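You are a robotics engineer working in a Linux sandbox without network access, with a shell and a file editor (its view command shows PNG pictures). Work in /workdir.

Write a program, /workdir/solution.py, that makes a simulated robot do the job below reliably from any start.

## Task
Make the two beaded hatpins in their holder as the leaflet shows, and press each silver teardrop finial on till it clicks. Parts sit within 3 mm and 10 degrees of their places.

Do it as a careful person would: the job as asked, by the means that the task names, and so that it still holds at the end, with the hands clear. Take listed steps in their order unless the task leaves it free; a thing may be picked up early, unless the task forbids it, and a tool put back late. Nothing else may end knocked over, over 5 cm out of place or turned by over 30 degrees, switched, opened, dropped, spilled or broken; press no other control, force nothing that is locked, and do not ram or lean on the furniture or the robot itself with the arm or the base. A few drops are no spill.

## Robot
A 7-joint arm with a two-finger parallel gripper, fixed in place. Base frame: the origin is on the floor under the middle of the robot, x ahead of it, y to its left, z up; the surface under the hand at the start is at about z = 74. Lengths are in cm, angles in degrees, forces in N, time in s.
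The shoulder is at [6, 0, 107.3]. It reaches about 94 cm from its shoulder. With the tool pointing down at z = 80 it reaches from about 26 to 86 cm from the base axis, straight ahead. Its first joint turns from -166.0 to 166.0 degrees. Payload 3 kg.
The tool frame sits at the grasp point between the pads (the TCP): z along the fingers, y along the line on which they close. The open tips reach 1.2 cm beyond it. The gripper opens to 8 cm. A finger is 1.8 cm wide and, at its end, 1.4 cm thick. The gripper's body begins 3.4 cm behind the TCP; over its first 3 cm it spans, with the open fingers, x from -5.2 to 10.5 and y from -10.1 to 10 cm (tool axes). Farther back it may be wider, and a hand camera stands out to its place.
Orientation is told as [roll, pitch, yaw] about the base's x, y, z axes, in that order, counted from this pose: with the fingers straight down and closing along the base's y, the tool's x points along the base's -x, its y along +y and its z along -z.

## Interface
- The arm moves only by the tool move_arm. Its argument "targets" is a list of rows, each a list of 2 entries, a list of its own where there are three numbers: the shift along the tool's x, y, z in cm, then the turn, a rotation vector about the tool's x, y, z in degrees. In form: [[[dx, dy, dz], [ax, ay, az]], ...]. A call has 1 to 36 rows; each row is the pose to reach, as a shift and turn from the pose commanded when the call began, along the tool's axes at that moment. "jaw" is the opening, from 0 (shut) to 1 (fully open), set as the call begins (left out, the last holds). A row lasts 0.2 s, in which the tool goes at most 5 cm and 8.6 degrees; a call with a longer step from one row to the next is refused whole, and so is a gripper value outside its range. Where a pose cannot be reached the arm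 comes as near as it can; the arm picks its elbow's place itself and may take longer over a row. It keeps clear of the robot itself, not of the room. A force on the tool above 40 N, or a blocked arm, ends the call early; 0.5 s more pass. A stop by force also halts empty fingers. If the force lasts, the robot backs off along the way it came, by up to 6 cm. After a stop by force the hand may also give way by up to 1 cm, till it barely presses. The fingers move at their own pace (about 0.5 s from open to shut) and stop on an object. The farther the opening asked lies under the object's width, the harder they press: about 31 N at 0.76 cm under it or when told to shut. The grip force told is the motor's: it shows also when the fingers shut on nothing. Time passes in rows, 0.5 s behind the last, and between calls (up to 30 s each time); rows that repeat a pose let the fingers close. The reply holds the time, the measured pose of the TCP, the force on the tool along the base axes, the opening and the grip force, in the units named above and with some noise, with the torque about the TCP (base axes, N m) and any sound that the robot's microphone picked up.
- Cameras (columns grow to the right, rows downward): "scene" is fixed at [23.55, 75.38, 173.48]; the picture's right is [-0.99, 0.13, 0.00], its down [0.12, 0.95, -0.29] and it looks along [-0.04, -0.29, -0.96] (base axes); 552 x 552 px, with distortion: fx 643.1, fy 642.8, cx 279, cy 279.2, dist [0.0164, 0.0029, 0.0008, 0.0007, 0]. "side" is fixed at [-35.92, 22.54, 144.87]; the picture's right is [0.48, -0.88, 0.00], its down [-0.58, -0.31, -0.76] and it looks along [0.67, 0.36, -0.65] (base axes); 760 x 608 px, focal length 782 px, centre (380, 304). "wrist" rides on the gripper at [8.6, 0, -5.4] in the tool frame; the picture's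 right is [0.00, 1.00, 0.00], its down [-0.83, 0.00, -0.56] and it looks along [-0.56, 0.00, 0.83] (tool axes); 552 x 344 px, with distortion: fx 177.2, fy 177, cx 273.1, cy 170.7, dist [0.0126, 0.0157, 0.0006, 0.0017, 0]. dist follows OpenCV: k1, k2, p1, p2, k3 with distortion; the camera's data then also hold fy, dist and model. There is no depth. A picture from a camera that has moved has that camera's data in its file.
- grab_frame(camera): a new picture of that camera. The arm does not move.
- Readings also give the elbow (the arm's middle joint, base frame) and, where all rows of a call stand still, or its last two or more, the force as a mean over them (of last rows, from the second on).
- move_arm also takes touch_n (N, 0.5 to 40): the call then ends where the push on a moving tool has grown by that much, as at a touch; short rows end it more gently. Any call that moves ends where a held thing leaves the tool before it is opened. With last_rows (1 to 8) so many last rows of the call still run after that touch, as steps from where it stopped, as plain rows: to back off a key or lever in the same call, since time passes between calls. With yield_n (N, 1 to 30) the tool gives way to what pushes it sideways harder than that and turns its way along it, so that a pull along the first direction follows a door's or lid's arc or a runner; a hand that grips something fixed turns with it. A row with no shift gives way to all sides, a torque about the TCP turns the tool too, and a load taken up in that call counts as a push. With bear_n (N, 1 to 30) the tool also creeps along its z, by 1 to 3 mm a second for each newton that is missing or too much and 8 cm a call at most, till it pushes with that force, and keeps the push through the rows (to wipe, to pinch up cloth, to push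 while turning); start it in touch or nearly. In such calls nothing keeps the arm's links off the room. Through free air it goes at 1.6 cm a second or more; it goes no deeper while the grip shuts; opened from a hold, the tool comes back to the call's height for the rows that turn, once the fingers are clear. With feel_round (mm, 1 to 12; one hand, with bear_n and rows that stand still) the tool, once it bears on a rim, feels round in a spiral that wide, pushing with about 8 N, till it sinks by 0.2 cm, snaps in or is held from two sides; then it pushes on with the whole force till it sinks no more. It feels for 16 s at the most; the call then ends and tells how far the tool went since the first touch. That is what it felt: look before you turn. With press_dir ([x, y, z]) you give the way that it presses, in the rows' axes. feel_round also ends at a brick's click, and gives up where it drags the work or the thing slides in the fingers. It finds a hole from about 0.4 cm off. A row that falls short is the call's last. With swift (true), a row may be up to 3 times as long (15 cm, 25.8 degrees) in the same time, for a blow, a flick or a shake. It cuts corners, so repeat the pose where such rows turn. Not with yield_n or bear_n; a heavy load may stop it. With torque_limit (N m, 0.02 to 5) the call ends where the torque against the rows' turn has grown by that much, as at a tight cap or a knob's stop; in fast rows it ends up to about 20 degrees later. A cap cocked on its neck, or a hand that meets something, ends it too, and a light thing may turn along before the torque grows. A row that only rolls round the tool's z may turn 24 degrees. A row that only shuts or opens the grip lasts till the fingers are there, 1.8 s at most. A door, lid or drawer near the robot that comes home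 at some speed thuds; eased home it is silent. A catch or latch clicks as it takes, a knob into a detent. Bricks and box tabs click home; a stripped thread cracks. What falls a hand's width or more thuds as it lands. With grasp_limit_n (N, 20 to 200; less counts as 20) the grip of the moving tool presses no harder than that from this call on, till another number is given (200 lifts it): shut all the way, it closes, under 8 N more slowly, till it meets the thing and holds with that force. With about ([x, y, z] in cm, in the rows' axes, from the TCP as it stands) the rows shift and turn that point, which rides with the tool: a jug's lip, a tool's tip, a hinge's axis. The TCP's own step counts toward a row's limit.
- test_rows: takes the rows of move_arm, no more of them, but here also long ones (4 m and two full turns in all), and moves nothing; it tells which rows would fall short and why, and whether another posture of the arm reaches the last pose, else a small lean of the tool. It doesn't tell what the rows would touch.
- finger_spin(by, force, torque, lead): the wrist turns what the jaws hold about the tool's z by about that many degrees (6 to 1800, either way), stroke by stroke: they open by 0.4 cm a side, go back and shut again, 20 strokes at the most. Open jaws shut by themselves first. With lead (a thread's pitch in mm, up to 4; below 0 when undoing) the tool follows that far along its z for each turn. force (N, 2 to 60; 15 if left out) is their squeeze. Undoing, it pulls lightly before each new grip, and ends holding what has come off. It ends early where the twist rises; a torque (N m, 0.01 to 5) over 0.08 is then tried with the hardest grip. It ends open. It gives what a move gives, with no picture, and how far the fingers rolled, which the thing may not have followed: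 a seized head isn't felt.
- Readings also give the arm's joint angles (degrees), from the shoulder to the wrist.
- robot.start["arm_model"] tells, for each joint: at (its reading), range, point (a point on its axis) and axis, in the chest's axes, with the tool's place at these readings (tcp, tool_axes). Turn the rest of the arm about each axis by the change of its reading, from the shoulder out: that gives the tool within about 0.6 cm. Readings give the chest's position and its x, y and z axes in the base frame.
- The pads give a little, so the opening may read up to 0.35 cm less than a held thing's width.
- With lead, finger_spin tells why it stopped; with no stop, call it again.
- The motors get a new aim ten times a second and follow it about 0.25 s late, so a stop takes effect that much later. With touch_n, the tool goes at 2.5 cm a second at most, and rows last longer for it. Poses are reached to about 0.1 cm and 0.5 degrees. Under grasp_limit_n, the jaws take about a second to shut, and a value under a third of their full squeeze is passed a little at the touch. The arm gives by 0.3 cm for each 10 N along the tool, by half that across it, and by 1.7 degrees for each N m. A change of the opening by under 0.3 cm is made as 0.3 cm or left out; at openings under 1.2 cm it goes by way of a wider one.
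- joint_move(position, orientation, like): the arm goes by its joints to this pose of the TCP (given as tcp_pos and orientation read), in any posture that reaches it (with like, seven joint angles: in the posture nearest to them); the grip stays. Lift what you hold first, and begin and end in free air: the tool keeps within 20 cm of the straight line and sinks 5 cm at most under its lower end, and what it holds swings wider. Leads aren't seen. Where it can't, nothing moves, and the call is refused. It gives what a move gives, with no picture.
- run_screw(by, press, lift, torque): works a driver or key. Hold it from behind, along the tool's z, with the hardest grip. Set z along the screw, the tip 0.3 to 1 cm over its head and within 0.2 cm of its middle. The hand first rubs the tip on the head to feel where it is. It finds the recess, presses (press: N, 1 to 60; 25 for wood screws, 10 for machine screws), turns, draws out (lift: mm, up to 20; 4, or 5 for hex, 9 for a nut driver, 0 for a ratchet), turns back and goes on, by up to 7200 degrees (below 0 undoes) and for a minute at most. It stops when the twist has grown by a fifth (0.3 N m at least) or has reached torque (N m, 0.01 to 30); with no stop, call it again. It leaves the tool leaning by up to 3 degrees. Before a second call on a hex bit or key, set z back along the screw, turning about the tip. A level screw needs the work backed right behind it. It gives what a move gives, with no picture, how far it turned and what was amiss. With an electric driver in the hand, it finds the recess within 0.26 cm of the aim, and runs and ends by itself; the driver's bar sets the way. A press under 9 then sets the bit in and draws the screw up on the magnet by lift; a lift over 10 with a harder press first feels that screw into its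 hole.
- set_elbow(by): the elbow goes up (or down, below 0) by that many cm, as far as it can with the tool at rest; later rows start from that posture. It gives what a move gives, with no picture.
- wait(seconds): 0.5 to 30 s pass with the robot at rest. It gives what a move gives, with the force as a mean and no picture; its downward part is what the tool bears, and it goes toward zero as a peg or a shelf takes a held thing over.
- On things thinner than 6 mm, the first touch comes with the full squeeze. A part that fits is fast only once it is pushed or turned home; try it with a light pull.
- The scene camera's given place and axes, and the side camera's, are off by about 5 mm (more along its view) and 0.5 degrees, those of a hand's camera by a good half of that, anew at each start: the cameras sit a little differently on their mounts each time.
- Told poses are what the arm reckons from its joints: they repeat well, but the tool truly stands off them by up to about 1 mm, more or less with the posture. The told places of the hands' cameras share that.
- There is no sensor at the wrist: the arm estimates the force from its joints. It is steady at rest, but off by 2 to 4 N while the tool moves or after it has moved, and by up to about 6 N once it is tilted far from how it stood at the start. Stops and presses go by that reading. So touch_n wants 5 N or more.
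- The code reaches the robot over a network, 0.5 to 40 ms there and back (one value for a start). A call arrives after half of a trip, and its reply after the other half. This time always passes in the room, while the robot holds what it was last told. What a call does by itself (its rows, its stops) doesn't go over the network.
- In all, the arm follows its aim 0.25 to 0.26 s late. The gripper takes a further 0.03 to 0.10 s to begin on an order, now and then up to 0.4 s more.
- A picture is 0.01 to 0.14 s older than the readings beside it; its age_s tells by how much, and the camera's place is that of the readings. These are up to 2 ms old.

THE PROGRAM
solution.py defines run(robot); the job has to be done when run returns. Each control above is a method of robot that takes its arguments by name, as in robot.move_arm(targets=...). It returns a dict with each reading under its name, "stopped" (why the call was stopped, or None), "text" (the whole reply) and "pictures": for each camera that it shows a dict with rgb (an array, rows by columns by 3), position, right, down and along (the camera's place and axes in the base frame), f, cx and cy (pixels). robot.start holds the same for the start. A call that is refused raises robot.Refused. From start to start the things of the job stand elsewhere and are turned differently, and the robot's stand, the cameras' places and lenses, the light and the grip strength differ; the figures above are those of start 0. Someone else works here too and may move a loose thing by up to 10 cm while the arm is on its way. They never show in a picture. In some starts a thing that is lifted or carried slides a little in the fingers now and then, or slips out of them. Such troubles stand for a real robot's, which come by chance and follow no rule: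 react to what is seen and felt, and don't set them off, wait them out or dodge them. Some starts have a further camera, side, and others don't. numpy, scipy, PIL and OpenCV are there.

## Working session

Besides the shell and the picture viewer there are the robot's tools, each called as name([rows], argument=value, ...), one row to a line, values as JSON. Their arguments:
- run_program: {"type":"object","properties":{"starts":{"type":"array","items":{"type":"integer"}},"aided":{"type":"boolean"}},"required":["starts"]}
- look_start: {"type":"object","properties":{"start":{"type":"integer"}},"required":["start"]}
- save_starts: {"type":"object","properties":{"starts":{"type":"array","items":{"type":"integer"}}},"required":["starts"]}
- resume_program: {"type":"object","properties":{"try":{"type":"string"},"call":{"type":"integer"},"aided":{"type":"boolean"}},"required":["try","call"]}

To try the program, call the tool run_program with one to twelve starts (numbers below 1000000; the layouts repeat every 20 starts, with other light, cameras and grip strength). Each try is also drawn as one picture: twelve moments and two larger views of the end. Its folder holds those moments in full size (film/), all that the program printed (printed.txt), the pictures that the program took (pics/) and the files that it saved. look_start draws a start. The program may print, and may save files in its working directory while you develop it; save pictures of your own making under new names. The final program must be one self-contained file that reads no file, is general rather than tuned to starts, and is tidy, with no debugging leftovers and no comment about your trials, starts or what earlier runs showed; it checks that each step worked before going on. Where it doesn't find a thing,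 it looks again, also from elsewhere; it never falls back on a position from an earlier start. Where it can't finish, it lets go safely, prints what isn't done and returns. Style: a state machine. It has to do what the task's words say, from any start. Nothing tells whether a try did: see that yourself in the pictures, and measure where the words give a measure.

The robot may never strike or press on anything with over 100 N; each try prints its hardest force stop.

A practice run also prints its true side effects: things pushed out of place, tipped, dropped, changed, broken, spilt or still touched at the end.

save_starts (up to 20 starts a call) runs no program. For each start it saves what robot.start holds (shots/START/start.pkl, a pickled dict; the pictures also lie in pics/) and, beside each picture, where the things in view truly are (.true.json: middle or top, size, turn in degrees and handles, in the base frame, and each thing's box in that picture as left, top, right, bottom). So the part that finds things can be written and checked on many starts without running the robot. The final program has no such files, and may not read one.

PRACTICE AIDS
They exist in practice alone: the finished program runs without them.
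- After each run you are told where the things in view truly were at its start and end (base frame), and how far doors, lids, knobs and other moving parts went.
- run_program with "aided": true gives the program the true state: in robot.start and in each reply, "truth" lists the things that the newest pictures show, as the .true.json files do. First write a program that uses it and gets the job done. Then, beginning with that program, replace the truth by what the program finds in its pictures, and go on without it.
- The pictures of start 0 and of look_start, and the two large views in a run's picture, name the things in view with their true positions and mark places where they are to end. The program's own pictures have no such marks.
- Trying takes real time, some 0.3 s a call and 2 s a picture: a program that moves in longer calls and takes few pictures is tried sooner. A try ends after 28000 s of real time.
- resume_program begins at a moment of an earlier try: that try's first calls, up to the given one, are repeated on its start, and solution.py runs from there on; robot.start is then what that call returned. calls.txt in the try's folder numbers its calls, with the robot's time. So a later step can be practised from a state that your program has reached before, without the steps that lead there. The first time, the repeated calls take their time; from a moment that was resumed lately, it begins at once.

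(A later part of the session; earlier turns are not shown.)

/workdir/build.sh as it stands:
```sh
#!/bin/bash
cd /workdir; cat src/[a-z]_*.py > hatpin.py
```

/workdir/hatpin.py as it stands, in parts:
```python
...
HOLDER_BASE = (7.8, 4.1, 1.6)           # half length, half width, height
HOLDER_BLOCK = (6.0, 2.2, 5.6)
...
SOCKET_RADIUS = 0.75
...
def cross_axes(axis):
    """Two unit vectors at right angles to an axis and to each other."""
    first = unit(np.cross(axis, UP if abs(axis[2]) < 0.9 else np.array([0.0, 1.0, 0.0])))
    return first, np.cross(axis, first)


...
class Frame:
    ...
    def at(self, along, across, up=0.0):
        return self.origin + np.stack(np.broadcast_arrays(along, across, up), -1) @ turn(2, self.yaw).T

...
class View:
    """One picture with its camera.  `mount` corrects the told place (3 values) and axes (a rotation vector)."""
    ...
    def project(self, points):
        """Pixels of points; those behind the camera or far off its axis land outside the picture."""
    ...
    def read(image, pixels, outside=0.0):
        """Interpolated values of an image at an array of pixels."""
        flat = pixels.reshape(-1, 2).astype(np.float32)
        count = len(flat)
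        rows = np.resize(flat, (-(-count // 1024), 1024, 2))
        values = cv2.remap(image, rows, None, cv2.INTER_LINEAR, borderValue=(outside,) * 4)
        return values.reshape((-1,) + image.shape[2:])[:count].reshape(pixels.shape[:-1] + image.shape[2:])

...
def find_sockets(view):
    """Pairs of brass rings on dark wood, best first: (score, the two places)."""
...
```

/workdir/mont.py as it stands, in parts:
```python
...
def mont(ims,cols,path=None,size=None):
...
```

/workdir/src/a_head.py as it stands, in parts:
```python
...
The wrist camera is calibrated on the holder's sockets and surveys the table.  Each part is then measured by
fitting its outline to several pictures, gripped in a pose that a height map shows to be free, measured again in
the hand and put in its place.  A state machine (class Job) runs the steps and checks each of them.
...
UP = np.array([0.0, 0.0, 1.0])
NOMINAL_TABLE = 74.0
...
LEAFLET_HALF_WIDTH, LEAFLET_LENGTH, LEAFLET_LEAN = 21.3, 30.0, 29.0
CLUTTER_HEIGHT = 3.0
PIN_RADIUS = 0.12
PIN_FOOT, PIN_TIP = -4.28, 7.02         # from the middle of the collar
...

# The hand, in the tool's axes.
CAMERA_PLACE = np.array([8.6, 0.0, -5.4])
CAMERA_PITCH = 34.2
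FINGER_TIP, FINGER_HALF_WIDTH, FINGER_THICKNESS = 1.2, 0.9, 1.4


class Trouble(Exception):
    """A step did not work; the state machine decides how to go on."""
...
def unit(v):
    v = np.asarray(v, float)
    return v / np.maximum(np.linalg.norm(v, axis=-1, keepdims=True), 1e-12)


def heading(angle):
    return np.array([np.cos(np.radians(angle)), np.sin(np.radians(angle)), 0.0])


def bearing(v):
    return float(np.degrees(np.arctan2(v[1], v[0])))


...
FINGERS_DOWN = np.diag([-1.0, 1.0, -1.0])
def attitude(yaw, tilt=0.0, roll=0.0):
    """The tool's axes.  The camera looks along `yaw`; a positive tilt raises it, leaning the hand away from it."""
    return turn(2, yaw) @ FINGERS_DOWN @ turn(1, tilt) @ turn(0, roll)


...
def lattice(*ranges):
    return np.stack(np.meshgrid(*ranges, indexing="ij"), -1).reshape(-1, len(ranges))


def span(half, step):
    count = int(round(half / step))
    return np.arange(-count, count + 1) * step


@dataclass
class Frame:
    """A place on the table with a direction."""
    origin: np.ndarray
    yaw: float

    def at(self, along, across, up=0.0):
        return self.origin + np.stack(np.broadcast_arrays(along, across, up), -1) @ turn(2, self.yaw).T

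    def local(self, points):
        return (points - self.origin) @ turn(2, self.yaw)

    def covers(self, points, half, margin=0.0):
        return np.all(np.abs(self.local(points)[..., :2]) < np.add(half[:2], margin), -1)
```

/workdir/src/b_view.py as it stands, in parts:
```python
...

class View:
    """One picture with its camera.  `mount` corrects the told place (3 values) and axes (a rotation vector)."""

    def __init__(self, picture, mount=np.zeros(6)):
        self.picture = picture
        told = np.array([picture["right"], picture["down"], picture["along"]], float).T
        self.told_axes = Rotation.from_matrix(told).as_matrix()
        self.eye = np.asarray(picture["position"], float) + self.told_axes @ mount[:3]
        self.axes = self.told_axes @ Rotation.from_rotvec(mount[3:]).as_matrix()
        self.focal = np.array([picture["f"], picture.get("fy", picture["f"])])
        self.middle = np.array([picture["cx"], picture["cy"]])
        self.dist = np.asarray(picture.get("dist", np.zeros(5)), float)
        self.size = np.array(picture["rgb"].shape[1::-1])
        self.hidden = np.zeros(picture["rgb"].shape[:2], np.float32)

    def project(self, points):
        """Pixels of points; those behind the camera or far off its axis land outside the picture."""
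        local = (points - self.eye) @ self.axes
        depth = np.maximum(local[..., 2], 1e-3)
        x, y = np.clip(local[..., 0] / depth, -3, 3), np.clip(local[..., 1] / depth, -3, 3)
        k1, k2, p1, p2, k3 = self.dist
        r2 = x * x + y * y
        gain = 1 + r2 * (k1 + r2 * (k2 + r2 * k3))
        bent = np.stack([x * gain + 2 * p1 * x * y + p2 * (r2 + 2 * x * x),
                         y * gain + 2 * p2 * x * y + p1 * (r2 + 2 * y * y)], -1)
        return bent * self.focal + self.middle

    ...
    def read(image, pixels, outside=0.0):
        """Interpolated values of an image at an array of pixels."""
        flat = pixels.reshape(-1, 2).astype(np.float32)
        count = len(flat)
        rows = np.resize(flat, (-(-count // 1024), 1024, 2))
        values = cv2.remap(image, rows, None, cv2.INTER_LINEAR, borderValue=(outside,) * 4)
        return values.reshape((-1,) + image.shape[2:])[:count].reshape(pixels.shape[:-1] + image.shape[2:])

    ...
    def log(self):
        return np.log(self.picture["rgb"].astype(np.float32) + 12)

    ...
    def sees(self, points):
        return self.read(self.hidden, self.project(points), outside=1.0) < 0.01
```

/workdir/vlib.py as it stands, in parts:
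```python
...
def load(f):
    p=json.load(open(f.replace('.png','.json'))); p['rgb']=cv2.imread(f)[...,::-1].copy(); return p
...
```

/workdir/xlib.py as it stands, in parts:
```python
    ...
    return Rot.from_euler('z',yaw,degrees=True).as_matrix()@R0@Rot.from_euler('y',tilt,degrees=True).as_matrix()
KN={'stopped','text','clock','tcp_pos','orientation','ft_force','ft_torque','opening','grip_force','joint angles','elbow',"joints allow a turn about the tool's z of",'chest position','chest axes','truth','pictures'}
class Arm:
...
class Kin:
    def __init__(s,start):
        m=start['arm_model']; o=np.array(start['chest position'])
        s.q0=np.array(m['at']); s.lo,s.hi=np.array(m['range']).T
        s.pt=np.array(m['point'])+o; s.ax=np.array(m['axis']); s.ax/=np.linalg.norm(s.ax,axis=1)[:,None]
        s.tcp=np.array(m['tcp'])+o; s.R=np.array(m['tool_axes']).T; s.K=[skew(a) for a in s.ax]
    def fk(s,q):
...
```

```bash
cd /workdir; python3 - <<'E'
s=open('src/a_head.py').read()
s=s.replace('''# The hand, in the tool's axes.
CAMERA_PLACE = np.array([8.6, 0.0, -5.4])
CAMERA_PITCH = 34.2
FINGER_TIP, FINGER_HALF_WIDTH, FINGER_THICKNESS = 1.2, 0.9, 1.4
''','''# The hand, in the tool's axes.
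FINGER_TIP, FINGER_HALF_WIDTH, FINGER_THICKNESS = 1.2, 0.9, 1.4
PALM = -3.4
WIDE_OPEN = 8.0
''')
s+='''

@dataclass
class Pose:
    """A place and the axes of the tool, with the joint angles for it once they are planned."""
    position: np.ndarray
    axes: np.ndarray
    joints: np.ndarray = None

    def world(self, points):
        return self.position + points @ self.axes.T

    def local(self, points):
        return (points - self.position) @ self.axes

    def shifted(self, shift):
        return Pose(self.position + shift, self.axes, self.joints)

    def raised(self, height):
        return self.shifted(UP * height)
'''
open('src/a_head.py','w').write(s)
E
cat > src/d_space.py <<'E'


# ---------------------------------------------------------------------------------------------- free space

def corner_gap(aside, above):
    return np.where((aside > 0) & (above > 0), np.hypot(aside, above), np.maximum(aside, above))


@dataclass
class Column:
    """An upright box with rounded corners; `top` is a height in the base frame."""
    frame: Frame
    half: tuple
    top: float
    radius: float = 0.0

    @classmethod
    def round(cls, place, radius, top):
        return cls(Frame(place, 0.0), (0.0, 0.0), top, radius)

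    def aside(self, points):
        beyond = np.abs(self.frame.local(points)[..., :2]) - self.half[:2]
        return np.linalg.norm(np.maximum(beyond, 0), axis=-1) + np.minimum(beyond.max(-1), 0) - self.radius

    def gap(self, points):
        return corner_gap(self.aside(points), points[..., 2] - self.top)

    def blocks(self, eye, points):
        """Which points it hides from an eye."""
        start, ends = self.frame.local(eye), self.frame.local(points)
        high = np.append(np.add(self.half[:2], self.radius), self.top - self.frame.origin[2])
        low = np.append(-high[:2], -1e3)
        first, second = ((side - start) / (ends - start + 1e-9) for side in (low, high))
        enter, leave = np.minimum(first, second).max(-1), np.maximum(first, second).min(-1)
        return (enter < leave) & (enter < 1) & (leave > 0)


@dataclass
class Leaflet:
    """The leaflet, leaning back from its bottom edge, and the wall behind it."""
    frame: Frame
    half_width: float
    top: float = np.inf

    def gap(self, points):
        along, across, up = np.moveaxis(self.frame.local(points), -1, 0)
        sine, cosine = np.sin(np.radians(LEAFLET_LEAN)), np.cos(np.radians(LEAFLET_LEAN))
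        face = np.maximum(up * sine - across * cosine, up - LEAFLET_LENGTH * cosine)
        return np.minimum(corner_gap(np.abs(along) - self.half_width, face), WALL_BEHIND_LEAFLET - across)


class Clutter:
    """Cells of a chart that hold something other than the kit."""

    def __init__(self, chart, mask, top):
        self.chart, self.top = chart, top
        self.distance = (ndimage.distance_transform_edt(~mask) * chart.cell).astype(np.float32)

    def aside(self, points):
        return View.read(self.distance, self.chart.pixels(points)) - self.chart.cell / 2

    def gap(self, points):
        return corner_gap(self.aside(points), points[..., 2] - self.top)


class Workspace:
    """What stands on the table.  Nothing overhangs, so the way straight up from a free pose is free as well."""

    def __init__(self):
        self.table = NOMINAL_TABLE
        self.floor = NOMINAL_TABLE + TALLEST_PART
        self.things = {}

    def gap(self, points, ignore=(), far=3.0):
        """How far each point is from the nearest thing, up to `far`."""
        flat = points.reshape(-1, 3)
        gap = np.minimum(flat[:, 2] - self.floor, far)
        for name, thing in self.things.items():
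            low = flat[:, 2] < thing.top + far
            if name not in ignore and low.any():
                gap[low] = np.minimum(gap[low], thing.gap(flat[low]))
        return gap.reshape(points.shape[:-1])

    def blocks(self, eye, points):
        hidden = np.zeros(points.shape[:-1], bool)
        for name in ("holder", "holder base", "pin block"):
            if name in self.things:
                hidden |= self.things[name].blocks(eye, points)
        return hidden


def box_points(x, y, z, step):
    """Points on the faces of a box that spans the three given ranges."""
    points = lattice(*(np.linspace(low, high, int(np.ceil(abs(high - low) / step)) + 1) for low, high in (x, y, z)))
    return points[np.any((points == points.min(0)) | (points == points.max(0)), 1)]


def finger_boxes(opening):
    """The two fingertips, then the two thicker roots."""
    inner = opening / 2
    tips = [((-FINGER_HALF_WIDTH, FINGER_HALF_WIDTH), (side * inner, side * (inner + FINGER_THICKNESS)),
             (-0.8, FINGER_TIP)) for side in (-1, 1)]
    return tips + [((-1.1, 1.1), (side * inner, side * (inner + 2.8)), (PALM, -0.8)) for side in (-1, 1)]


def finger_points(opening):
    return np.vstack([box_points(*box, step=0.65) for box in finger_boxes(opening)])


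HAND_BODY = np.vstack([
    box_points((-2.2, 2.2), (-10.2, 10.2), (-9.0, PALM), 1.15),
    box_points((-2.6, 2.6), (-10.2, 10.2), (-15.5, -9.0), 2.2),
    box_points((-5.2, -2.2), (-2.0, 2.0), (-9.0, -5.0), 1.0),
    box_points((7.4, 10.6), (-1.4, 1.4), (-8.2, -4.5), 1.1),
    box_points((3.0, 6.6), (-1.0, 1.0), (-10.2, -6.6), 1.2),
    [radius * heading(angle) + depth * UP for angle in range(0, 360, 15)
     for radius, depth in ((3.3, -9.5), (4.5, -9.5), (4.5, -11), (4.5, -12.5), (4.5, -14), (4.8, -16))]])
E
cat > src/e_arm.py <<'E'


# ---------------------------------------------------------------------------------------------- the arm

class Kinematics:
    """The chain of joints, from the model that the robot gives at the start."""

    def __init__(self, start):
        model, chest = start["arm_model"], np.array(start["chest axes"], float)
        self.rest = np.array(model["at"], float)
        self.low, self.high = np.array(model["range"], float).T + [[JOINT_MARGIN], [-JOINT_MARGIN]]
        self.points = np.array(model["point"]) @ chest + start["chest position"]
        self.hinges = unit(np.array(model["axis"]) @ chest)
        self.skews = np.cross(np.eye(3), self.hinges[:, None])
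        self.tool = Pose(np.array(model["tcp"]) @ chest + start["chest position"],
                         Rotation.from_matrix((np.array(model["tool_axes"]) @ chest).T).as_matrix())
        self.shoulder = self.points[0]
        wrist = self.tool.local(self.points[5])
        self.wrist_depth, self.wrist_offset = -wrist[2], np.hypot(*wrist[:2])

    def forward(self, joints):
        """The tool's pose, and a point and the direction of each joint's axis."""
        angles = np.radians(joints - self.rest)[:, None, None]
        turns = np.eye(3) + np.sin(angles) * self.skews + (1 - np.cos(angles)) * self.skews @ self.skews
        rotation, shift = np.eye(3), np.zeros(3)
        points, hinges = np.empty((2, 7, 3))
        for i, point in enumerate(self.points):
            points[i], hinges[i] = rotation @ point + shift, rotation @ self.hinges[i]
            rotation = rotation @ turns[i]
            shift = points[i] - rotation @ point
        return Pose(rotation @ self.tool.position + shift, rotation @ self.tool.axes, joints), points, hinges

    def links(self, joints):
        """Centres of balls that cover the forearm and the wrist."""
        pose, points, _ = self.forward(joints)
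        return np.vstack([np.linspace(points[3], points[5], 6), pose.world(-self.wrist_depth * UP)])

    def stretch(self, positions, axes):
        """The least distance from shoulder to wrist with which poses can be reached."""
        shoulder = np.einsum("...i,...ij->...j", self.shoulder - positions, axes)
        return np.hypot(np.hypot(shoulder[..., 0], shoulder[..., 1]) - self.wrist_offset,
                        shoulder[..., 2] + self.wrist_depth)

    def solve(self, pose, joints):
        """Joint angles for a pose, found from a first guess and kept off the limits; None if there are none."""
        for step in range(45):
            now, points, hinges = self.forward(joints)
            error = np.append((pose.position - now.position) / 30,
                              Rotation.from_matrix(pose.axes @ now.axes.T).as_rotvec())
            if step > 14 and np.abs(error).max() < 1e-3:
                return joints
            jacobian = np.hstack([np.cross(hinges, now.position - points) / 30, hinges]).T
            inverse = jacobian.T @ np.linalg.inv(jacobian @ jacobian.T + 2e-3 * np.eye(6))
            used = self.range_used(joints)
            wish = -0.3 * used ** 7 - 0.3 * used * (np.arange(7) == 2)
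            change = inverse @ error + (wish - inverse @ jacobian @ wish) * (step < 25)
            joints = np.clip(joints + np.degrees(change) / max(1, np.abs(change).max() / 0.4), self.low, self.high)
        return None

    def range_used(self, joints):
        return (2 * joints - self.low - self.high) / (self.high - self.low)

    def postures(self, pose):
        """Elbow-up postures for a pose whose wrist is well bent."""
        swing = bearing(pose.world(-self.wrist_depth * UP) - self.shoulder)
        for twist in (0, 100, -100):
            guess = np.array([swing, 20, 0, 115, twist, 50, 0.0])
            near = self.forward(guess)[0].axes.T @ pose.axes
            roll = np.degrees(np.arctan2(near[1, 0] - near[0, 1], near[0, 0] + near[1, 1]))
            middle = (self.low[6] + self.high[6]) / 2
            guess[6] = np.clip((roll - middle + 180) % 360 - 180 + middle, self.low[6], self.high[6])
            joints = self.solve(pose, guess)
            if joints is not None and abs(joints[2]) < 60 and joints[5] > 12:
                yield joints


class Arm:
    """Planned and guarded motions of the robot, and its wrist camera."""

    def __init__(self, robot, space):
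        self.robot, self.space = robot, space
        self.reading = robot.start
        self.kinematics = Kinematics(robot.start)
        told = View(robot.start["pictures"]["wrist"])
        self.lever = (told.eye - self.pose.position) @ told.axes
        self.camera = self.pose.local(told.eye)
        self.mount = np.zeros(6)
        self.load = np.zeros((0, 3))        # points of the held part, in the tool's axes
        self.grip = None                    # the opening at which it is held

    @property
    def pose(self):
        axes = Rotation.from_euler("xyz", self.reading["orientation"], degrees=True).as_matrix() @ FINGERS_DOWN
        return Pose(np.array(self.reading["tcp_pos"], float), axes, np.array(self.reading["joint angles"], float))

    @property
    def opening(self):
        return self.reading["opening"]

    @property
    def force(self):
        return np.array(self.reading.get("mean force", self.reading["ft_force"]), float)

    def look(self):
        """A wrist picture, placed by the tool's readings and with the hand masked out."""
        picture = self.robot.grab_frame(camera="wrist")["pictures"]["wrist"]
        place = self.pose.position + View(picture).axes @ self.lever
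        view = View(dict(picture, position=place), self.mount)
        view.tool = self.pose
        for box in finger_boxes(self.opening) + [((-2.2, 2.2), (-10.2, 10.2), (-5.0, PALM))]:
            pixels = view.project(view.tool.world(box_points(*box, step=1.5)))
            cv2.fillConvexPoly(view.hidden, cv2.convexHull(np.round(pixels).astype(np.int32)), 1.0)
        return view

    # Single calls.

    def call(self, control, **arguments):
        """Returns whether the call was stopped.  Raises if a held part has left the fingers."""
        try:
            self.reading = control(**arguments)
        except self.robot.Refused as refusal:
            raise Trouble(f"the robot refused a move ({refusal})") from refusal
        if self.grip is not None and self.opening < min(0.6 * self.grip, self.grip - 0.1):
            self.let_go_of_load()
            raise Trouble("the part slipped out of the fingers")
        return bool(self.reading["stopped"])

    def let_go_of_load(self):
        self.load, self.grip = np.zeros((0, 3)), None

    def move(self, goal, step=2.5, **options):
        """One straight move, with `step` cm to a row."""
        shift = self.pose.local(goal.position)
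        twist = Rotation.from_matrix(self.pose.axes.T @ goal.axes).as_rotvec(degrees=True)
        count = int(np.clip(np.ceil(max(np.linalg.norm(shift) / step, np.linalg.norm(twist) / 6)), 1, 34))
        rows = [[(shift * k / count).tolist(), (twist * k / count).tolist()] for k in range(1, count + 1)]
        return self.call(self.robot.move_arm, targets=rows + rows[-1:] * 2, **options)

    def set_jaw(self, opening):
        self.let_go_of_load()
        self.call(self.robot.move_arm, targets=[[[0, 0, 0], [0, 0, 0]]] * 3, jaw=min(opening / WIDE_OPEN, 1.0))

    # Motions.

    def settle(self, goal, tolerance=0.07):
        """Move through free air, again while the tool falls short."""
        for _ in range(4):
            pose = self.pose
            if np.linalg.norm(goal.position - pose.position) + 4 * np.linalg.norm(goal.axes - pose.axes) \
                    < tolerance + 0.03:
                return
            self.move(goal)
        if np.linalg.norm(goal.position - self.pose.position) > tolerance + 0.5:
            raise Trouble("the arm does not reach its pose")

    def lower(self, goal):
        """Go down through air that should be free, ready to stop at a touch."""
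        for _ in range(2):
            if not self.move(goal, step=1.5, touch_n=FREE_AIR_TOUCH):
                return
            self.settle(self.pose.raised(1.0), 0.3)
        raise Trouble("the hand met something on its way down")

    def hand_points(self, opening):
        return np.vstack([HAND_BODY, finger_points(opening), self.load])

    def links_free(self, joints):
        return self.space.gap(self.kinematics.links(joints), far=LINK_RADIUS + 1).min() > LINK_RADIUS

    def way_free(self, first, last):
        """Whether the arm can go straight by its joints from one posture to another."""
        points = self.hand_points(self.opening)
        count = 2 + int(np.abs(last - first) @ [0.6, 0.6, 0.4, 0.4, 0.2, 0.2, 0.12])
        way = np.linspace(first, last, count)
        for joints in way[np.argsort(-np.abs(np.arange(count) - count / 2), kind="stable")]:
            pose = self.kinematics.forward(joints)[0]
            if self.space.gap(pose.world(points)).min() < TRAVEL_GAP or not self.links_free(joints):
                return False
        return True

    def travel(self, goal):
        """Straight up, across at the lowest free height, and straight down to a planned pose."""
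        start = self.pose
        for height in np.arange(min(start.position[2], goal.position[2]), self.space.table + 45, 1.5):
            first, last = (pose.raised(max(0.0, height - pose.position[2])) for pose in (start, goal))
            if min(self.space.gap(pose.world(self.hand_points(self.opening))).min()
                   for pose in (first, last)) < TRAVEL_GAP:
                continue
            first.joints, last.joints = (self.kinematics.solve(pose, pose.joints) for pose in (first, last))
            if first.joints is not None and last.joints is not None and self.way_free(first.joints, last.joints):
                break
        else:
            raise Trouble("no free way for the arm")
        if first.position[2] > start.position[2] + 0.1:
            self.settle(first, 0.4)
        orientation = Rotation.from_matrix(last.axes @ FINGERS_DOWN).as_euler("xyz", degrees=True)
        if self.call(self.robot.joint_move, position=last.position.tolist(), orientation=orientation.tolist(),
                     like=last.joints.tolist()):
            raise Trouble("the arm was stopped on its way")
        if last.position[2] > goal.position[2] + 0.1:
            self.lower(goal)

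    # Planning.

    def choose(self, positions, axes, costs, points, least_gap, ignore=()):
        """The index and the planned pose of the best candidate that keeps `points` free and is within reach."""
        stretch = self.kinematics.stretch(positions, axes)
        costs = costs + 0.4 * np.maximum(stretch - (FULL_STRETCH - 4), 0)
        order = [i for i in np.argsort(costs) if stretch[i] < FULL_STRETCH and np.isfinite(costs[i])]
        best, lowest = None, np.inf
        for i in order:
            if costs[i] >= lowest:
                break
            pose = Pose(positions[i], axes[i])
            gap = self.space.gap(pose.world(points), ignore).min()
            cost = costs[i] + 1.5 * max(0.0, least_gap + 1.0 - gap)
            if gap < least_gap or cost >= lowest:
                continue
            pose.joints = next(filter(self.links_free, self.kinematics.postures(pose)), None)
            if pose.joints is not None:
                cost += 1.5 * np.abs(self.kinematics.range_used(pose.joints)).max() ** 8
                if cost < lowest:
                    best, lowest = (i, pose), cost
        return best

    def look_at(self, target, yaw, slant, distance, tilt=0.0, leeway=20):
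        """Take a picture of a place from about the given direction and distance, or from as near as is free."""
        options = lattice(span(leeway, 10), [0, -15, 15], [0, 15, 30, -12], [0, 2, 4, 7, 10, 14])
        axes = np.array([attitude(yaw + a, tilt + t) for a, _, t, _ in options])
        slants = np.radians(slant + options[:, 1:2])
        backwards = -np.array([heading(yaw + a) for a in options[:, 0]])
        eyes = target + (distance + options[:, 3:]) * (np.sin(slants) * backwards + np.cos(slants) * UP)
        costs = np.abs(options) @ [0.03, 0.05, 0.03, 0.35]
        costs[self.space.blocks(eyes, np.broadcast_to(target + 0.3 * UP, eyes.shape))] = np.inf
        costs[slant + options[:, 1] + tilt + options[:, 2] > 55] = np.inf
        chosen = self.choose(eyes - axes @ self.camera, axes, costs, self.hand_points(self.opening), TRAVEL_GAP)
        if chosen is None:
            return None
        self.travel(chosen[1])
        return self.look()
E
python3 - <<'E'
s=open('/workdir/src/a_head.py').read()
s=s.replace('''WIDE_OPEN = 8.0
''','''WIDE_OPEN = 8.0

# The arm.
JOINT_MARGIN = 6.0
FULL_STRETCH = 70.6                     # from shoulder to wrist
LINK_RADIUS = 7.5
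TRAVEL_GAP = 1.8
FREE_AIR_TOUCH = 9.0
''').replace('CLUTTER_HEIGHT = 3.0\n','WALL_BEHIND_LEAFLET = 17.0\nCLUTTER_HEIGHT = 3.0\nTALLEST_PART = 12.8\n')
open('/workdir/src/a_head.py','w').write(s)
E
./build.sh; cat > /tmp/a.py <<'E'
import sys,time; sys.path.insert(0,'/workdir')
from hatpin import *; import pickle
s=pickle.load(open('shots/0/start.pkl','rb')); k=Kinematics(s)
print(k.wrist_depth,k.wrist_offset,len(HAND_BODY),len(finger_points(3)))
p=k.forward(np.array([47,26,18,126,108,49,-154.]))[0]; print(p.position,np.round(p.axes.T@attitude(120,-70),2))
for pos,yaw,tilt in (((21,58,88),120,-70),((21,58,88),30,-70),((21,58,88),210,70),((21,58,88),90,-70),((21,58,76),90,0),((50,66,76),53,0),((50,66,76),53,-20),((50,66,76),233,30),((21,58,76),-40,0),((21,58,76),275,0)):
    t=time.time(); P=Pose(np.array(pos,float),attitude(yaw,tilt)); print(pos,yaw,tilt,round(k.stretch(P.position,P.axes),1),[np.int32(j).tolist() for j in k.postures(P)],round(time.time()-t,3))
E
python3 /tmp/a.py
```

```text
20.699087570563908 8.798226294351737 844 364
[21.80475689 58.28074078 88.22248592] [[ 1.   -0.   -0.02]
 [ 0.    1.    0.01]
 [ 0.02 -0.01  1.  ]]
(21, 58, 88) 120 -70 42.3 [[44, 26, 20, 126, 108, 49, -155], [61, 24, 2, 127, 111, 55, -152]] 0.007
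(21, 58, 88) 30 -70 42.5 [] 0.015
(21, 58, 88) 210 70 42.5 [[101, 25, -15, 126, -107, 51, -26], [88, 25, -1, 127, -110, 56, -27]] 0.011
(21, 58, 88) 90 -70 40.9 [[75, 20, -3, 132, 155, 45, -167]] 0.015
(21, 58, 76) 90 0 52.2 [[75, 38, 0, 114, 0, 27, -14], [91, 39, -15, 113, 20, 29, -28], [58, 40, 16, 113, -21, 29, 0]] 0.006
(50, 66, 76) 53 0 71.3 [[56, 75, 0, 42, 0, 62, 3], [61, 76, -12, 41, 13, 62, 0], [51, 76, 12, 41, -13, 62, 7]] 0.006
(50, 66, 76) 53 -20 65.7 [[56, 61, 0, 75, -1, 23, 5], [72, 64, -20, 73, 32, 26, -13], [41, 64, 18, 73, -34, 26, 22]] 0.007
(50, 66, 76) 233 30 63.9 [[39, 64, 17, 77, -52, 14, -141]] 0.011
(21, 58, 76) -40 0 52.2 [[100, 41, -23, 112, 30, 31, 95], [103, 43, -27, 112, 35, 32, 92]] 0.01
(21, 58, 76) 275 0 52.2 [[53, 41, 20, 113, -27, 30, -181], [48, 42, 26, 112, -33, 32, -177]] 0.01
```

```bash
cd /workdir; python3 - <<'E'
s=open('src/b_view.py').read()
s=s.replace('''        self.hidden = np.zeros(picture["rgb"].shape[:2], np.float32)
''','''        self.hidden = np.zeros(picture["rgb"].shape[:2], np.float32)
        self.tool = None
        self.tensors = {}
''')
s=s.replace('''    def __init__(self, picture, mount=np.zeros(6)):
        self.picture = picture
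        told = np.array([picture["right"], picture["down"], picture["along"]], float).T
        self.told_axes = Rotation.from_matrix(told).as_matrix()
        self.eye = np.asarray(picture["position"], float) + self.told_axes @ mount[:3]
        self.axes = self.told_axes @ Rotation.from_rotvec(mount[3:]).as_matrix()
''','''    def __init__(self, picture, mount=np.zeros(6)):
        self.picture = picture
        told = np.array([picture["right"], picture["down"], picture["along"]], float).T
        self.told_axes = Rotation.from_matrix(told).as_matrix()
        self.eye, self.axes = None, None
        self.correct(mount)
''')
s=s.replace('''        self.size = np.array(picture["rgb"].shape[1::-1])
''','')
s=s.replace('''    def project(self, points):''','''    def correct(self, mount):
        self.eye = np.asarray(self.picture["position"], float) + self.told_axes @ mount[:3]
        self.axes = self.told_axes @ Rotation.from_rotvec(mount[3:]).as_matrix()

    def project(self, points):''')
s=s.replace('''        rows = np.resize(flat, (-(-count // 1024), 1024, 2))
''','''        rows = np.resize(flat, (count // 1024 + 1, 1024, 2))
''')
s+='''
    def edges(self, pixels, directions, blur):
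        """How clear an edge runs through each pixel in the given direction, from 0 to 1."""
        if blur not in self.tensors:
            tone = np.log(self.picture["rgb"].astype(np.float32) + 25)
            fine = cv2.GaussianBlur(cv2.resize(tone, None, fx=2, fy=2, interpolation=cv2.INTER_CUBIC), (0, 0), 2 * blur)
            gx, gy = (cv2.Scharr(fine, -1, *order, scale=(0.5 + blur) / 16) for order in ((1, 0), (0, 1)))
            self.tensors[blur] = np.stack([(gx * gx).mean(-1), (gx * gy).mean(-1), (gy * gy).mean(-1)], -1)
        xx, xy, yy = np.moveaxis(self.read(self.tensors[blur], 2 * pixels + 0.5), -1, 0)
        dx, dy = np.moveaxis(directions.astype(np.float32), -1, 0)
        along = np.maximum(xx * dx * dx + 2 * xy * dx * dy + yy * dy * dy, 0)
        across = np.maximum(np.sqrt(np.maximum(xx + yy - along, 0)) - np.sqrt(along), 0)
        return across / (across + EDGE_CONTRAST)
'''
s=s.replace('''class View:''','''EDGE_CONTRAST = 0.1


class View:''')
s=s.replace("pictures\n\nEDGE","pictures\n\nEDGE")
open('src/b_view.py','w').write(s)
E
cat > src/f_fit.py <<'E'


# ---------------------------------------------------------------------------------------------- outlines

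COARSE, FINE = 1.2, 0.5                 # blur in pixels
CHANCE_EDGE = 0.15                      # what an outline scores where nothing is


def circles(axes, count):
    """Points of a unit circle round each axis, and its tangents there."""
    first, second = np.moveaxis(np.array([cross_axes(axis) for axis in axes]), 1, 0)[:, :, None]
    angles = np.linspace(0, 2 * np.pi, count, endpoint=False)[:, None]
    return np.cos(angles) * first + np.sin(angles) * second, np.cos(angles) * second - np.sin(angles) * first


class Socket:
    """The brass ring of a socket."""

    @staticmethod
    def outline(axes, sight):
        ring, tangents = circles(axes, 32)
        return ring * SOCKET_RADIUS, tangents, np.full(ring.shape[:2], 1 / 32)


@dataclass
class Fit:
    centre: np.ndarray
    axis: np.ndarray
    score: float = 0.0


def match(shape, view, centre, axes, shifts, blur):
    """How well the outline of a shape agrees with the edges in a view, for each axis and each shift."""
    points, tangents, weights = shape.outline(axes, centre - view.eye)
    pixels = view.project(centre + points)
    directions = unit(view.project(centre + points + 0.02 * tangents) - pixels)
    weights = weights * view.sees(centre + points)
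    moves = view.project(centre + shifts) - view.project(centre)
    edges = view.edges(pixels[:, None] + moves[:, None], directions[:, None], blur)
    return ((edges - CHANCE_EDGE) * weights[:, None]).sum(-1)


def best_match(shape, views, centre, axes, shifts, blur, penalty=0.0):
    scores = np.mean([match(shape, view, centre, axes, shifts, blur) for view in views], 0) - penalty
    a, s = np.unravel_index(scores.argmax(), scores.shape)
    return Fit(centre + shifts[s], axes[a], float(scores[a, s]))


def level_shifts(half, step):
    return lattice(span(half, step), span(half, step), [0.0])


def fit_socket(view, place, leeway):
    fit = best_match(Socket, [view], place, UP[None], level_shifts(leeway, 0.08), COARSE)
    for step in (0.03, 0.008):
        fit = best_match(Socket, [view], fit.centre, UP[None], level_shifts(4 * step, step), FINE)
    return fit


def calibrate(views, sockets):
    """The camera's mount and the places of the sockets that agree best with the views; and the misfit in cm."""
    mount = np.zeros(6)
    for leeway in (1.0, 0.3):
        seen = [(view, k, fit_socket(view, sockets[k], leeway)) for view in views for k in (0, 1)]
        least = 0.6 * np.median([fit.score for _, _, fit in seen])
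        seen = [(view, k, view.project(fit.centre)) for view, k, fit in seen if fit.score > least]

        def misfits(values):
            places = values[6:].reshape(2, 3)
            for view in views:
                view.correct(values[:6])
            rows = [(view.project(places[k]) - pixel) / view.focal * np.linalg.norm(places[k] - view.eye)
                    for view, k, pixel in seen]
            return np.concatenate(rows + [0.06 * values[:3], 3 * values[3:6], [places[0, 2] - places[1, 2]]])

        result = least_squares(misfits, np.append(mount, sockets), loss="soft_l1", f_scale=0.04)
        mount, sockets = result.x[:6], result.x[6:].reshape(2, 3)
        misfit = np.sqrt(np.mean(misfits(result.x)[:2 * len(seen)] ** 2))
    return mount, sockets, misfit
E
cat > src/y_job.py <<'E'


# ---------------------------------------------------------------------------------------------- the job

# Looks at the sockets: (shift along the holder, yaw from straight on, slant from straight down, tilt of the tool).
CALIBRATION_LOOKS = [(0, 0, 20, 0), (3, 0, 40, -15), (-3, 0, 0, 30), (0, 65, 5, 25), (0, 80, 35, -10),
                     (0, 0, 35, 15), (0, -65, 5, 25), (0, -80, 35, -10)]
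# Where the camera stands for the survey, along the holder and toward the leaflet.
SURVEY_PLACES = [(0, -13), (-22, -13), (-22, 3), (0, 3), (22, 3), (22, -13)]
SURVEY_HEIGHT = 25.0


class Job:
    def __init__(self, robot):
        self.robot = robot
        self.space = Workspace()
        self.arm = Arm(robot, self.space)
        self.holder = None
        self.sockets = None

    def set_holder(self, sockets):
        """Take the holder's frame from its sockets: along it to the right, across it away from the robot."""
        middle = sockets.mean(0)
        if np.cross(sockets[1] - sockets[0], middle)[2] < 0:
            sockets = sockets[::-1]
        table = self.space.table = middle[2] - HOLDER_BLOCK[2]
        self.sockets = sockets
        self.holder = Frame(np.append(middle[:2], table), bearing(sockets[1] - sockets[0]))
        self.space.things["holder"] = Column(self.holder, HOLDER_BLOCK, table + HOLDER_BLOCK[2])
        self.space.things["holder base"] = Column(self.holder, HOLDER_BASE, table + HOLDER_BASE[2])
        self.space.things["leaflet"] = Leaflet(Frame(self.holder.at(0, 10), self.holder.yaw), np.inf)

    def find_holder(self):
        """Look round from above the robot's side of the table until two pictures agree on the sockets."""
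        sightings = [find_sockets(View(picture))[:3] for name, picture in self.robot.start["pictures"].items()
                     if name != "wrist"]
        hints = sorted(sum(sightings, []), key=lambda pair: -pair[0])
        first = bearing(hints[0][1].mean(0) if hints else self.arm.pose.position)
        for swing in (0, -12, 12, -25, 25, -38, 38, -52, 52, -70, 70, -90, 90, -115, 115):
            pose = Pose(48 * heading(first + swing) + (NOMINAL_TABLE + 30) * UP, attitude(first + swing, 5))
            pose.joints = next(self.arm.kinematics.postures(pose), None)
            if pose.joints is None:
                continue
            self.arm.travel(pose)
            pairs = find_sockets(self.arm.look())[:3]
            for _, places in pairs:
                if any(min(np.abs(other - places).max(), np.abs(other[::-1] - places).max()) < 2.0
                       for earlier in sightings for _, other in earlier):
                    self.set_holder(places)
                    return
            sightings.append(pairs)
        raise Trouble("the holder was not found")

    def calibrate(self):
        views = [self.arm.look_at(self.holder.at(along, 0, HOLDER_BLOCK[2]), self.holder.yaw + 90 + yaw, slant, 16, tilt)
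                 for along, yaw, slant, tilt in CALIBRATION_LOOKS]
        views = [view for view in views if view]
        pairs = find_sockets(views[0])
        if pairs and np.linalg.norm(pairs[0][1].mean(0) - self.sockets.mean(0)) < 3:
            self.set_holder(pairs[0][1])
        mount, sockets, misfit = calibrate(views, self.sockets)
        print("calib", len(views), np.round(mount[:3], 2), np.round(np.degrees(mount[3:]), 2), np.round(sockets, 2), round(misfit, 3))
        self.arm.mount = mount
        self.set_holder(sockets)

    def survey_views(self):
        views = []
        for along, across in SURVEY_PLACES:
            for share in (1.0, 0.8, 0.6):
                place = self.holder.at(along * share, across - 15 * (1 - share))
                view = self.arm.look_at(place, self.holder.yaw + 90, 0, SURVEY_HEIGHT, 20)
                if view:
                    views.append(view)
                    break
        return views
E
./build.sh
cat > dev.py <<'E'
"""Development wrapper: records every reply."""
import sys,pickle,inspect,traceback,time,numpy as np,cv2
class Rec:
    def __init__(s,robot):
        s._r=robot; s.start=robot.start; s.Refused=robot.Refused; s.log=[]; s.pics=[]; s.last=robot.start; s.truth=robot.start.get('truth'); s.tag=None; s.n=0
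    def __getattr__(s,name):
        f=getattr(s._r,name)
        def g(**kw):
            st=[x.function for x in inspect.stack(0)[1:12] if x.filename.endswith(('hatpin.py','solution.py'))]
            r=f(**kw); s.n+=1
            if name=='grab_frame':
                (cam,p),=r['pictures'].items(); q=dict(p); q['rgb']=cv2.imencode('.png',p['rgb'])[1]
                s.truth=r.get('truth'); s.pics.append(dict(n=s.n,cam=cam,pic=q,stack=st,tag=s.tag,truth=s.truth,state={k:s.last[k] for k in ('tcp_pos','orientation','joint angles','opening','clock')}))
            elif 'tcp_pos' in r:
                s.last=r; s.log.append(dict(n=s.n,name=name,stack=st,kw={k:(v if k!='targets' else (len(v),np.round(v[-1],2).tolist())) for k,v in kw.items()},r={k:v for k,v in r.items() if k not in('pictures','text','truth')}))
            return r
        return g
    def save(s):
        pickle.dump(dict(start=s.start,log=s.log,pics=s.pics,extra=s.__dict__.get('extra')),open('rec.pkl','wb'))
def load(path):
    import glob
    if isinstance(path,int): path=glob.glob(f'/workdir/runs/{path:03d}_*')[0]
    d=pickle.load(open(path+'/rec.pkl','rb')); d['path']=path
    return d
def view(d,p,mount=None):
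    import hatpin as H
    class R: start=d['start']; Refused=Exception
    a=H.Arm(R,None); a.reading=p['state']; a.mount=d['extra']['mount'] if mount is None else mount
    q=dict(p['pic']); q['rgb']=cv2.imdecode(q['rgb'],1)
    R.grab_frame=lambda camera:{'pictures':{'wrist':q}}
    return a.look()
E
cat > solution.py <<'E'
import sys,traceback,time
sys.path.insert(0,'/workdir')
import dev, hatpin as H, numpy as np
def run(robot):
    r=dev.Rec(robot); j=H.Job(r); t=time.process_time()
    try:
        j.find_holder(); print('found',len(r.pics),np.round(j.holder.origin,1),round(j.holder.yaw,1))
        j.calibrate(); v=j.survey_views(); print([np.round(j.holder.local(x.eye)).tolist() for x in v],r.last['clock'],time.process_time()-t)
    except Exception: traceback.print_exc(file=sys.stdout)
    r.extra=dict(mount=j.arm.mount,sockets=j.sockets); r.save()
E
```

```text
(no output)
```

run_program(starts=[0,8], aided=true)

```text
start 0: the program ran to its end; ended at 45 s after 38 calls; force stops 0; side effects: none; picture: runs/009_start0/film.png
truly, at the start (base frame, cm): hatpin middle [41.5, 53.3, 80.8], turned 119.0 degrees; fluted bead middle [24.4, 49.8, 74.4], turned 83.0 degrees; faceted bead middle [29.2, 45.9, 75.0], turned -8.0 degrees; glass pearl middle [14.8, 66.1, 74.7], turned -19.0 degrees; barrel bead middle [25.8, 39.8, 74.8], turned 153.0 degrees; hatpin middle [46.4, 56.0, 80.8], turned 119.0 degrees; barrel bead middle [0.0, 72.2, 74.8], turned -6.0 degrees; fluted bead middle [8.1, 42.0, 74.4], turned 149.0 degrees; faceted bead middle [1.9, 60.4, 75.8], turned -19.0 degrees; glass pearl middle [19.1, 48.7, 74.7], turned -90.0 degrees; teardrop finial middle [52.4, 47.3, 75.4], turned 9.0 degrees; teardrop finial middle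 [24.9, 66.1, 74.6], turned -176.0 degrees; hatpin holder middle [24.5, 58.5, 76.8], turned 0.0 degrees; bead board middle [4.5, 57.0, 74.6], turned 0.0 degrees; spare green bead middle [-0.5, 56.5, 75.8], turned 90.0 degrees; pin board middle [45.7, 51.8, 75.8], turned 29.0 degrees
truly, at the end (base frame, cm): hatpin middle [41.5, 53.3, 80.8], turned 119.0 degrees; fluted bead middle [24.4, 49.8, 74.4], turned 83.0 degrees; faceted bead middle [29.2, 45.9, 75.0], turned -8.0 degrees; glass pearl middle [14.8, 66.1, 74.7], turned -19.0 degrees; barrel bead middle [25.8, 39.8, 74.8], turned 153.0 degrees; hatpin middle [46.4, 56.0, 80.8], turned 119.0 degrees; barrel bead middle [0.0, 72.2, 74.8], turned -6.0 degrees; fluted bead middle [8.1, 42.0, 74.4], turned 149.0 degrees; faceted bead middle [1.9, 60.4, 75.8], turned -19.0 degrees; glass pearl middle [19.1, 48.7, 74.7], turned -90.0 degrees; teardrop finial middle [52.4, 47.3, 75.4], turned 9.0 degrees; teardrop finial middle [24.9, 66.1, 74.6], turned -176.0 degrees; pin board middle [45.7, 51.8, 75.8], turned 29.0 degrees; hatpin holder middle [24.5, 58.5, 76.8], turned 0.0 degrees; hatpin leaflet middle [23.9, 81.1, 87.3], turned -2.0 degrees
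found 1 [24.3 58.4 74. ] 0.0
calib 8 [-0.22 -0.06  0.21] [-0.31  0.07 -0.24] [[20.79 58.44 79.66]
 [27.94 58.46 79.66]] 0.028
[[0.0, -13.0, 25.0], [-22.0, -13.0, 25.0], [-22.0, 3.0, 25.0], [23.0, -3.0, 24.0], [22.0, -13.0, 25.0]] 45.3 3.0045050800000004

start 8: the program ran to its end; ended at 48 s after 40 calls; force stops 0; side effects: none; picture: runs/009_start8/film.png
truly, at the start (base frame, cm): hatpin middle [44.9, 69.1, 80.8], turned 72.0 degrees; fluted bead middle [0.5, 56.3, 75.2], turned -74.0 degrees; faceted bead middle [-2.7, 80.1, 75.0], turned -66.0 degrees; glass pearl middle [16.0, 44.4, 74.7], turned 154.0 degrees; barrel bead middle [10.5, 73.1, 74.8], turned 73.0 degrees; hatpin middle [50.2, 67.4, 80.8], turned 72.0 degrees; barrel bead middle [21.8, 70.3, 74.8], turned 124.0 degrees; fluted bead middle [-5.1, 66.0, 74.4], turned 117.0 degrees; faceted bead middle [2.5, 50.5, 75.0], turned 64.0 degrees; glass pearl middle [17.2, 49.8, 74.7], turned 167.0 degrees; teardrop finial middle [16.0, 74.0, 74.6], turned 82.0 degrees; teardrop finial middle [22.6, 44.4, 74.6], turned 49.0 degrees; acorn nut middle [-8.7, 49.0, 75.7], turned 90.0 degrees; spare green bead middle [-0.5, 61.5, 75.8], turned 90.0 degrees; acorn nut middle [-8.7, 55.2, 75.7], turned 90.0 degrees; bead board middle [4.5, 62.0, 74.6], turned 0.0 degrees
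truly, at the end (base frame, cm): hatpin middle [44.9, 69.1, 80.8], turned 72.0 degrees; fluted bead middle [0.5, 56.3, 75.2], turned -74.0 degrees; faceted bead middle [-2.7, 80.1, 75.0], turned -66.0 degrees; glass pearl middle [16.0, 44.4, 74.7], turned 154.0 degrees; barrel bead middle [10.5, 73.1, 74.8], turned 73.0 degrees; hatpin middle [50.2, 67.4, 80.8], turned 72.0 degrees; barrel bead middle [21.8, 70.3, 74.8], turned 124.0 degrees; fluted bead middle [-5.1, 66.0, 74.4], turned 117.0 degrees; faceted bead middle [2.5, 50.5, 75.0], turned 64.0 degrees; glass pearl middle [17.2, 49.8, 74.7], turned 167.0 degrees; teardrop finial middle [16.0, 74.0, 74.6], turned 82.0 degrees; teardrop finial middle [22.6, 44.4, 74.6], turned 49.0 degrees; pin board middle [46.6, 65.0, 75.8], turned -18.0 degrees; hatpin holder middle [24.5, 63.5, 76.8], turned 0.0 degrees; hatpin leaflet middle [24.8, 86.7, 87.3], turned 1.0 degrees
found 1 [24.3 63.2 74. ] 0.0
calib 8 [-0.12  0.03 -0.35] [0.03 0.04 0.11] [[20.87 63.46 79.58]
 [28.03 63.46 79.58]] 0.01
[[0.0, -13.0, 25.0], [-22.0, -13.0, 25.0], [-22.0, -4.0, 25.0], [18.0, -7.0, 24.0], [22.0, -13.0, 25.0]] 47.9 2.907146933
```

```bash
cd /workdir; ls src runs; cat > /tmp/a.py <<'E'
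import sys; sys.path.insert(0,'/workdir')
from hatpin import *; import dev; from mont import *
ims=[]
for st in (0,8):
    d=dev.load(f'runs/009_start{st}'); S=d['extra']['sockets']
    for p in d['pics']:
        v=dev.view(d,p)
        if 'calibrate' in p['stack']:
            f=[fit_socket(v,s,0.5) for s in S]; print(st,p['state']['tcp_pos'],p['state']['orientation'],[np.round(a.centre-s,3)[:2].tolist() for a,s in zip(f,S)],[round(a.score,2) for a in f],np.round(np.array(p['pic']['position'])-v.picture['position'],2))
        elif st==8: ims.append(v.picture['rgb'][...,::-1])
mont(ims,3,'v/a.png')
E
python3 /tmp/a.py
```

```text
runs:
002_start12
003_start0
004_start0
005_start0
006_start0
007_start0
008_start0
009_start0
009_start8

src:
a_head.py
b_view.py
c_holder.py
d_space.py
e_arm.py
f_fit.py
y_job.py
0 [24.35, 62.39, 91.05] [0.2, -12.0, 90.0] [[-0.014, 0.008], [-0.042, 0.008]] [0.53, 0.52] [ 0.13 -0.01 -0.05]
0 [27.34, 58.16, 90.92] [0.1, -27.2, 89.9] [[-0.034, -0.022], [-0.088, -0.008]] [0.53, 0.56] [ 0.13  0.   -0.03]
0 [21.37, 64.81, 91.86] [0.1, 17.8, 90.0] [[-0.016, 0.016], [0.008, 0.008]] [0.65, 0.55] [0.13 0.   0.02]
0 [20.99, 60.03, 91.02] [-0.2, 25.1, 155.0] [[0.042, 0.0], [0.038, -0.008]] [0.52, 0.61] [0.16 0.09 0.02]
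0 [23.54, 58.63, 90.86] [0.0, -21.9, 170.1] [[-0.008, 0.038], [0.008, 0.008]] [0.43, 0.49] [ 0.15  0.11 -0.05]
0 [24.43, 60.4, 90.61] [0.0, 3.1, 90.1] [[0.008, -0.016], [0.008, -0.022]] [0.54, 0.51] [ 0.12  0.02 -0.02]
0 [27.64, 59.88, 90.97] [-0.2, 25.0, 24.8] [[0.008, 0.008], [0.016, 0.008]] [0.61, 0.41] [ 0.02 -0.01  0.05]
0 [25.16, 58.44, 90.81] [-0.1, -21.9, 10.0] [[0.016, -0.022], [0.016, -0.05]] [0.4, 0.45] [-0.01  0.04 -0.05]
8 [24.38, 67.36, 91.12] [0.2, -11.8, 89.9] [[-0.008, -0.016], [-0.008, -0.008]] [0.48, 0.46] [-0.08  0.07  0.01]
8 [27.38, 63.12, 90.98] [0.0, -27.2, 90.0] [[0.008, -0.008], [0.022, -0.008]] [0.46, 0.5] [-0.03  0.09  0.01]
8 [21.32, 64.61, 91.05] [0.0, 18.0, 90.4] [[0.0, 0.0], [0.008, 0.008]] [0.49, 0.41] [-0.06  0.08 -0.03]
8 [20.81, 64.85, 90.96] [0.1, 24.8, 155.3] [[0.0, -0.008], [-0.008, -0.008]] [0.5, 0.55] [-0.11  0.07 -0.05]
8 [23.44, 63.28, 90.91] [0.1, -22.1, 170.1] [[-0.022, 0.0], [-0.008, 0.008]] [0.35, 0.43] [-0.15  0.07 -0.  ]
8 [24.35, 65.48, 90.63] [-0.1, 2.8, 90.4] [[0.008, 0.008], [0.008, 0.0]] [0.47, 0.45] [-0.09  0.07 -0.01]
8 [27.81, 64.75, 90.92] [0.0, 25.5, 25.2] [[0.008, 0.008], [-0.008, -0.008]] [0.54, 0.36] [-0.04  0.02 -0.01]
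8 [25.17, 63.35, 90.88] [-0.1, -22.3, 9.9] [[0.008, 0.014], [0.0, 0.022]] [0.36, 0.4] [-0.04  0.    0.01]
```

```bash
cd /workdir; cat > /tmp/a.py <<'E'
import sys; sys.path.insert(0,'/workdir')
from hatpin import *; import dev; from mont import *
ims=[]
d=dev.load('runs/009_start0'); S=d['extra']['sockets']
for p in d['pics']:
    v=dev.view(d,p); im=v.picture['rgb'][...,::-1].copy()
    c,_=cv2.findContours((v.hidden>0).astype(np.uint8),0,1); cv2.drawContours(im,c,-1,(0,255,0),1)
    ims.append(im)
mont([ims[i] for i in (0,2,5,9,10,12)],3,'v/a.png')
E
python3 /tmp/a.py
```

```text
(no output)
```

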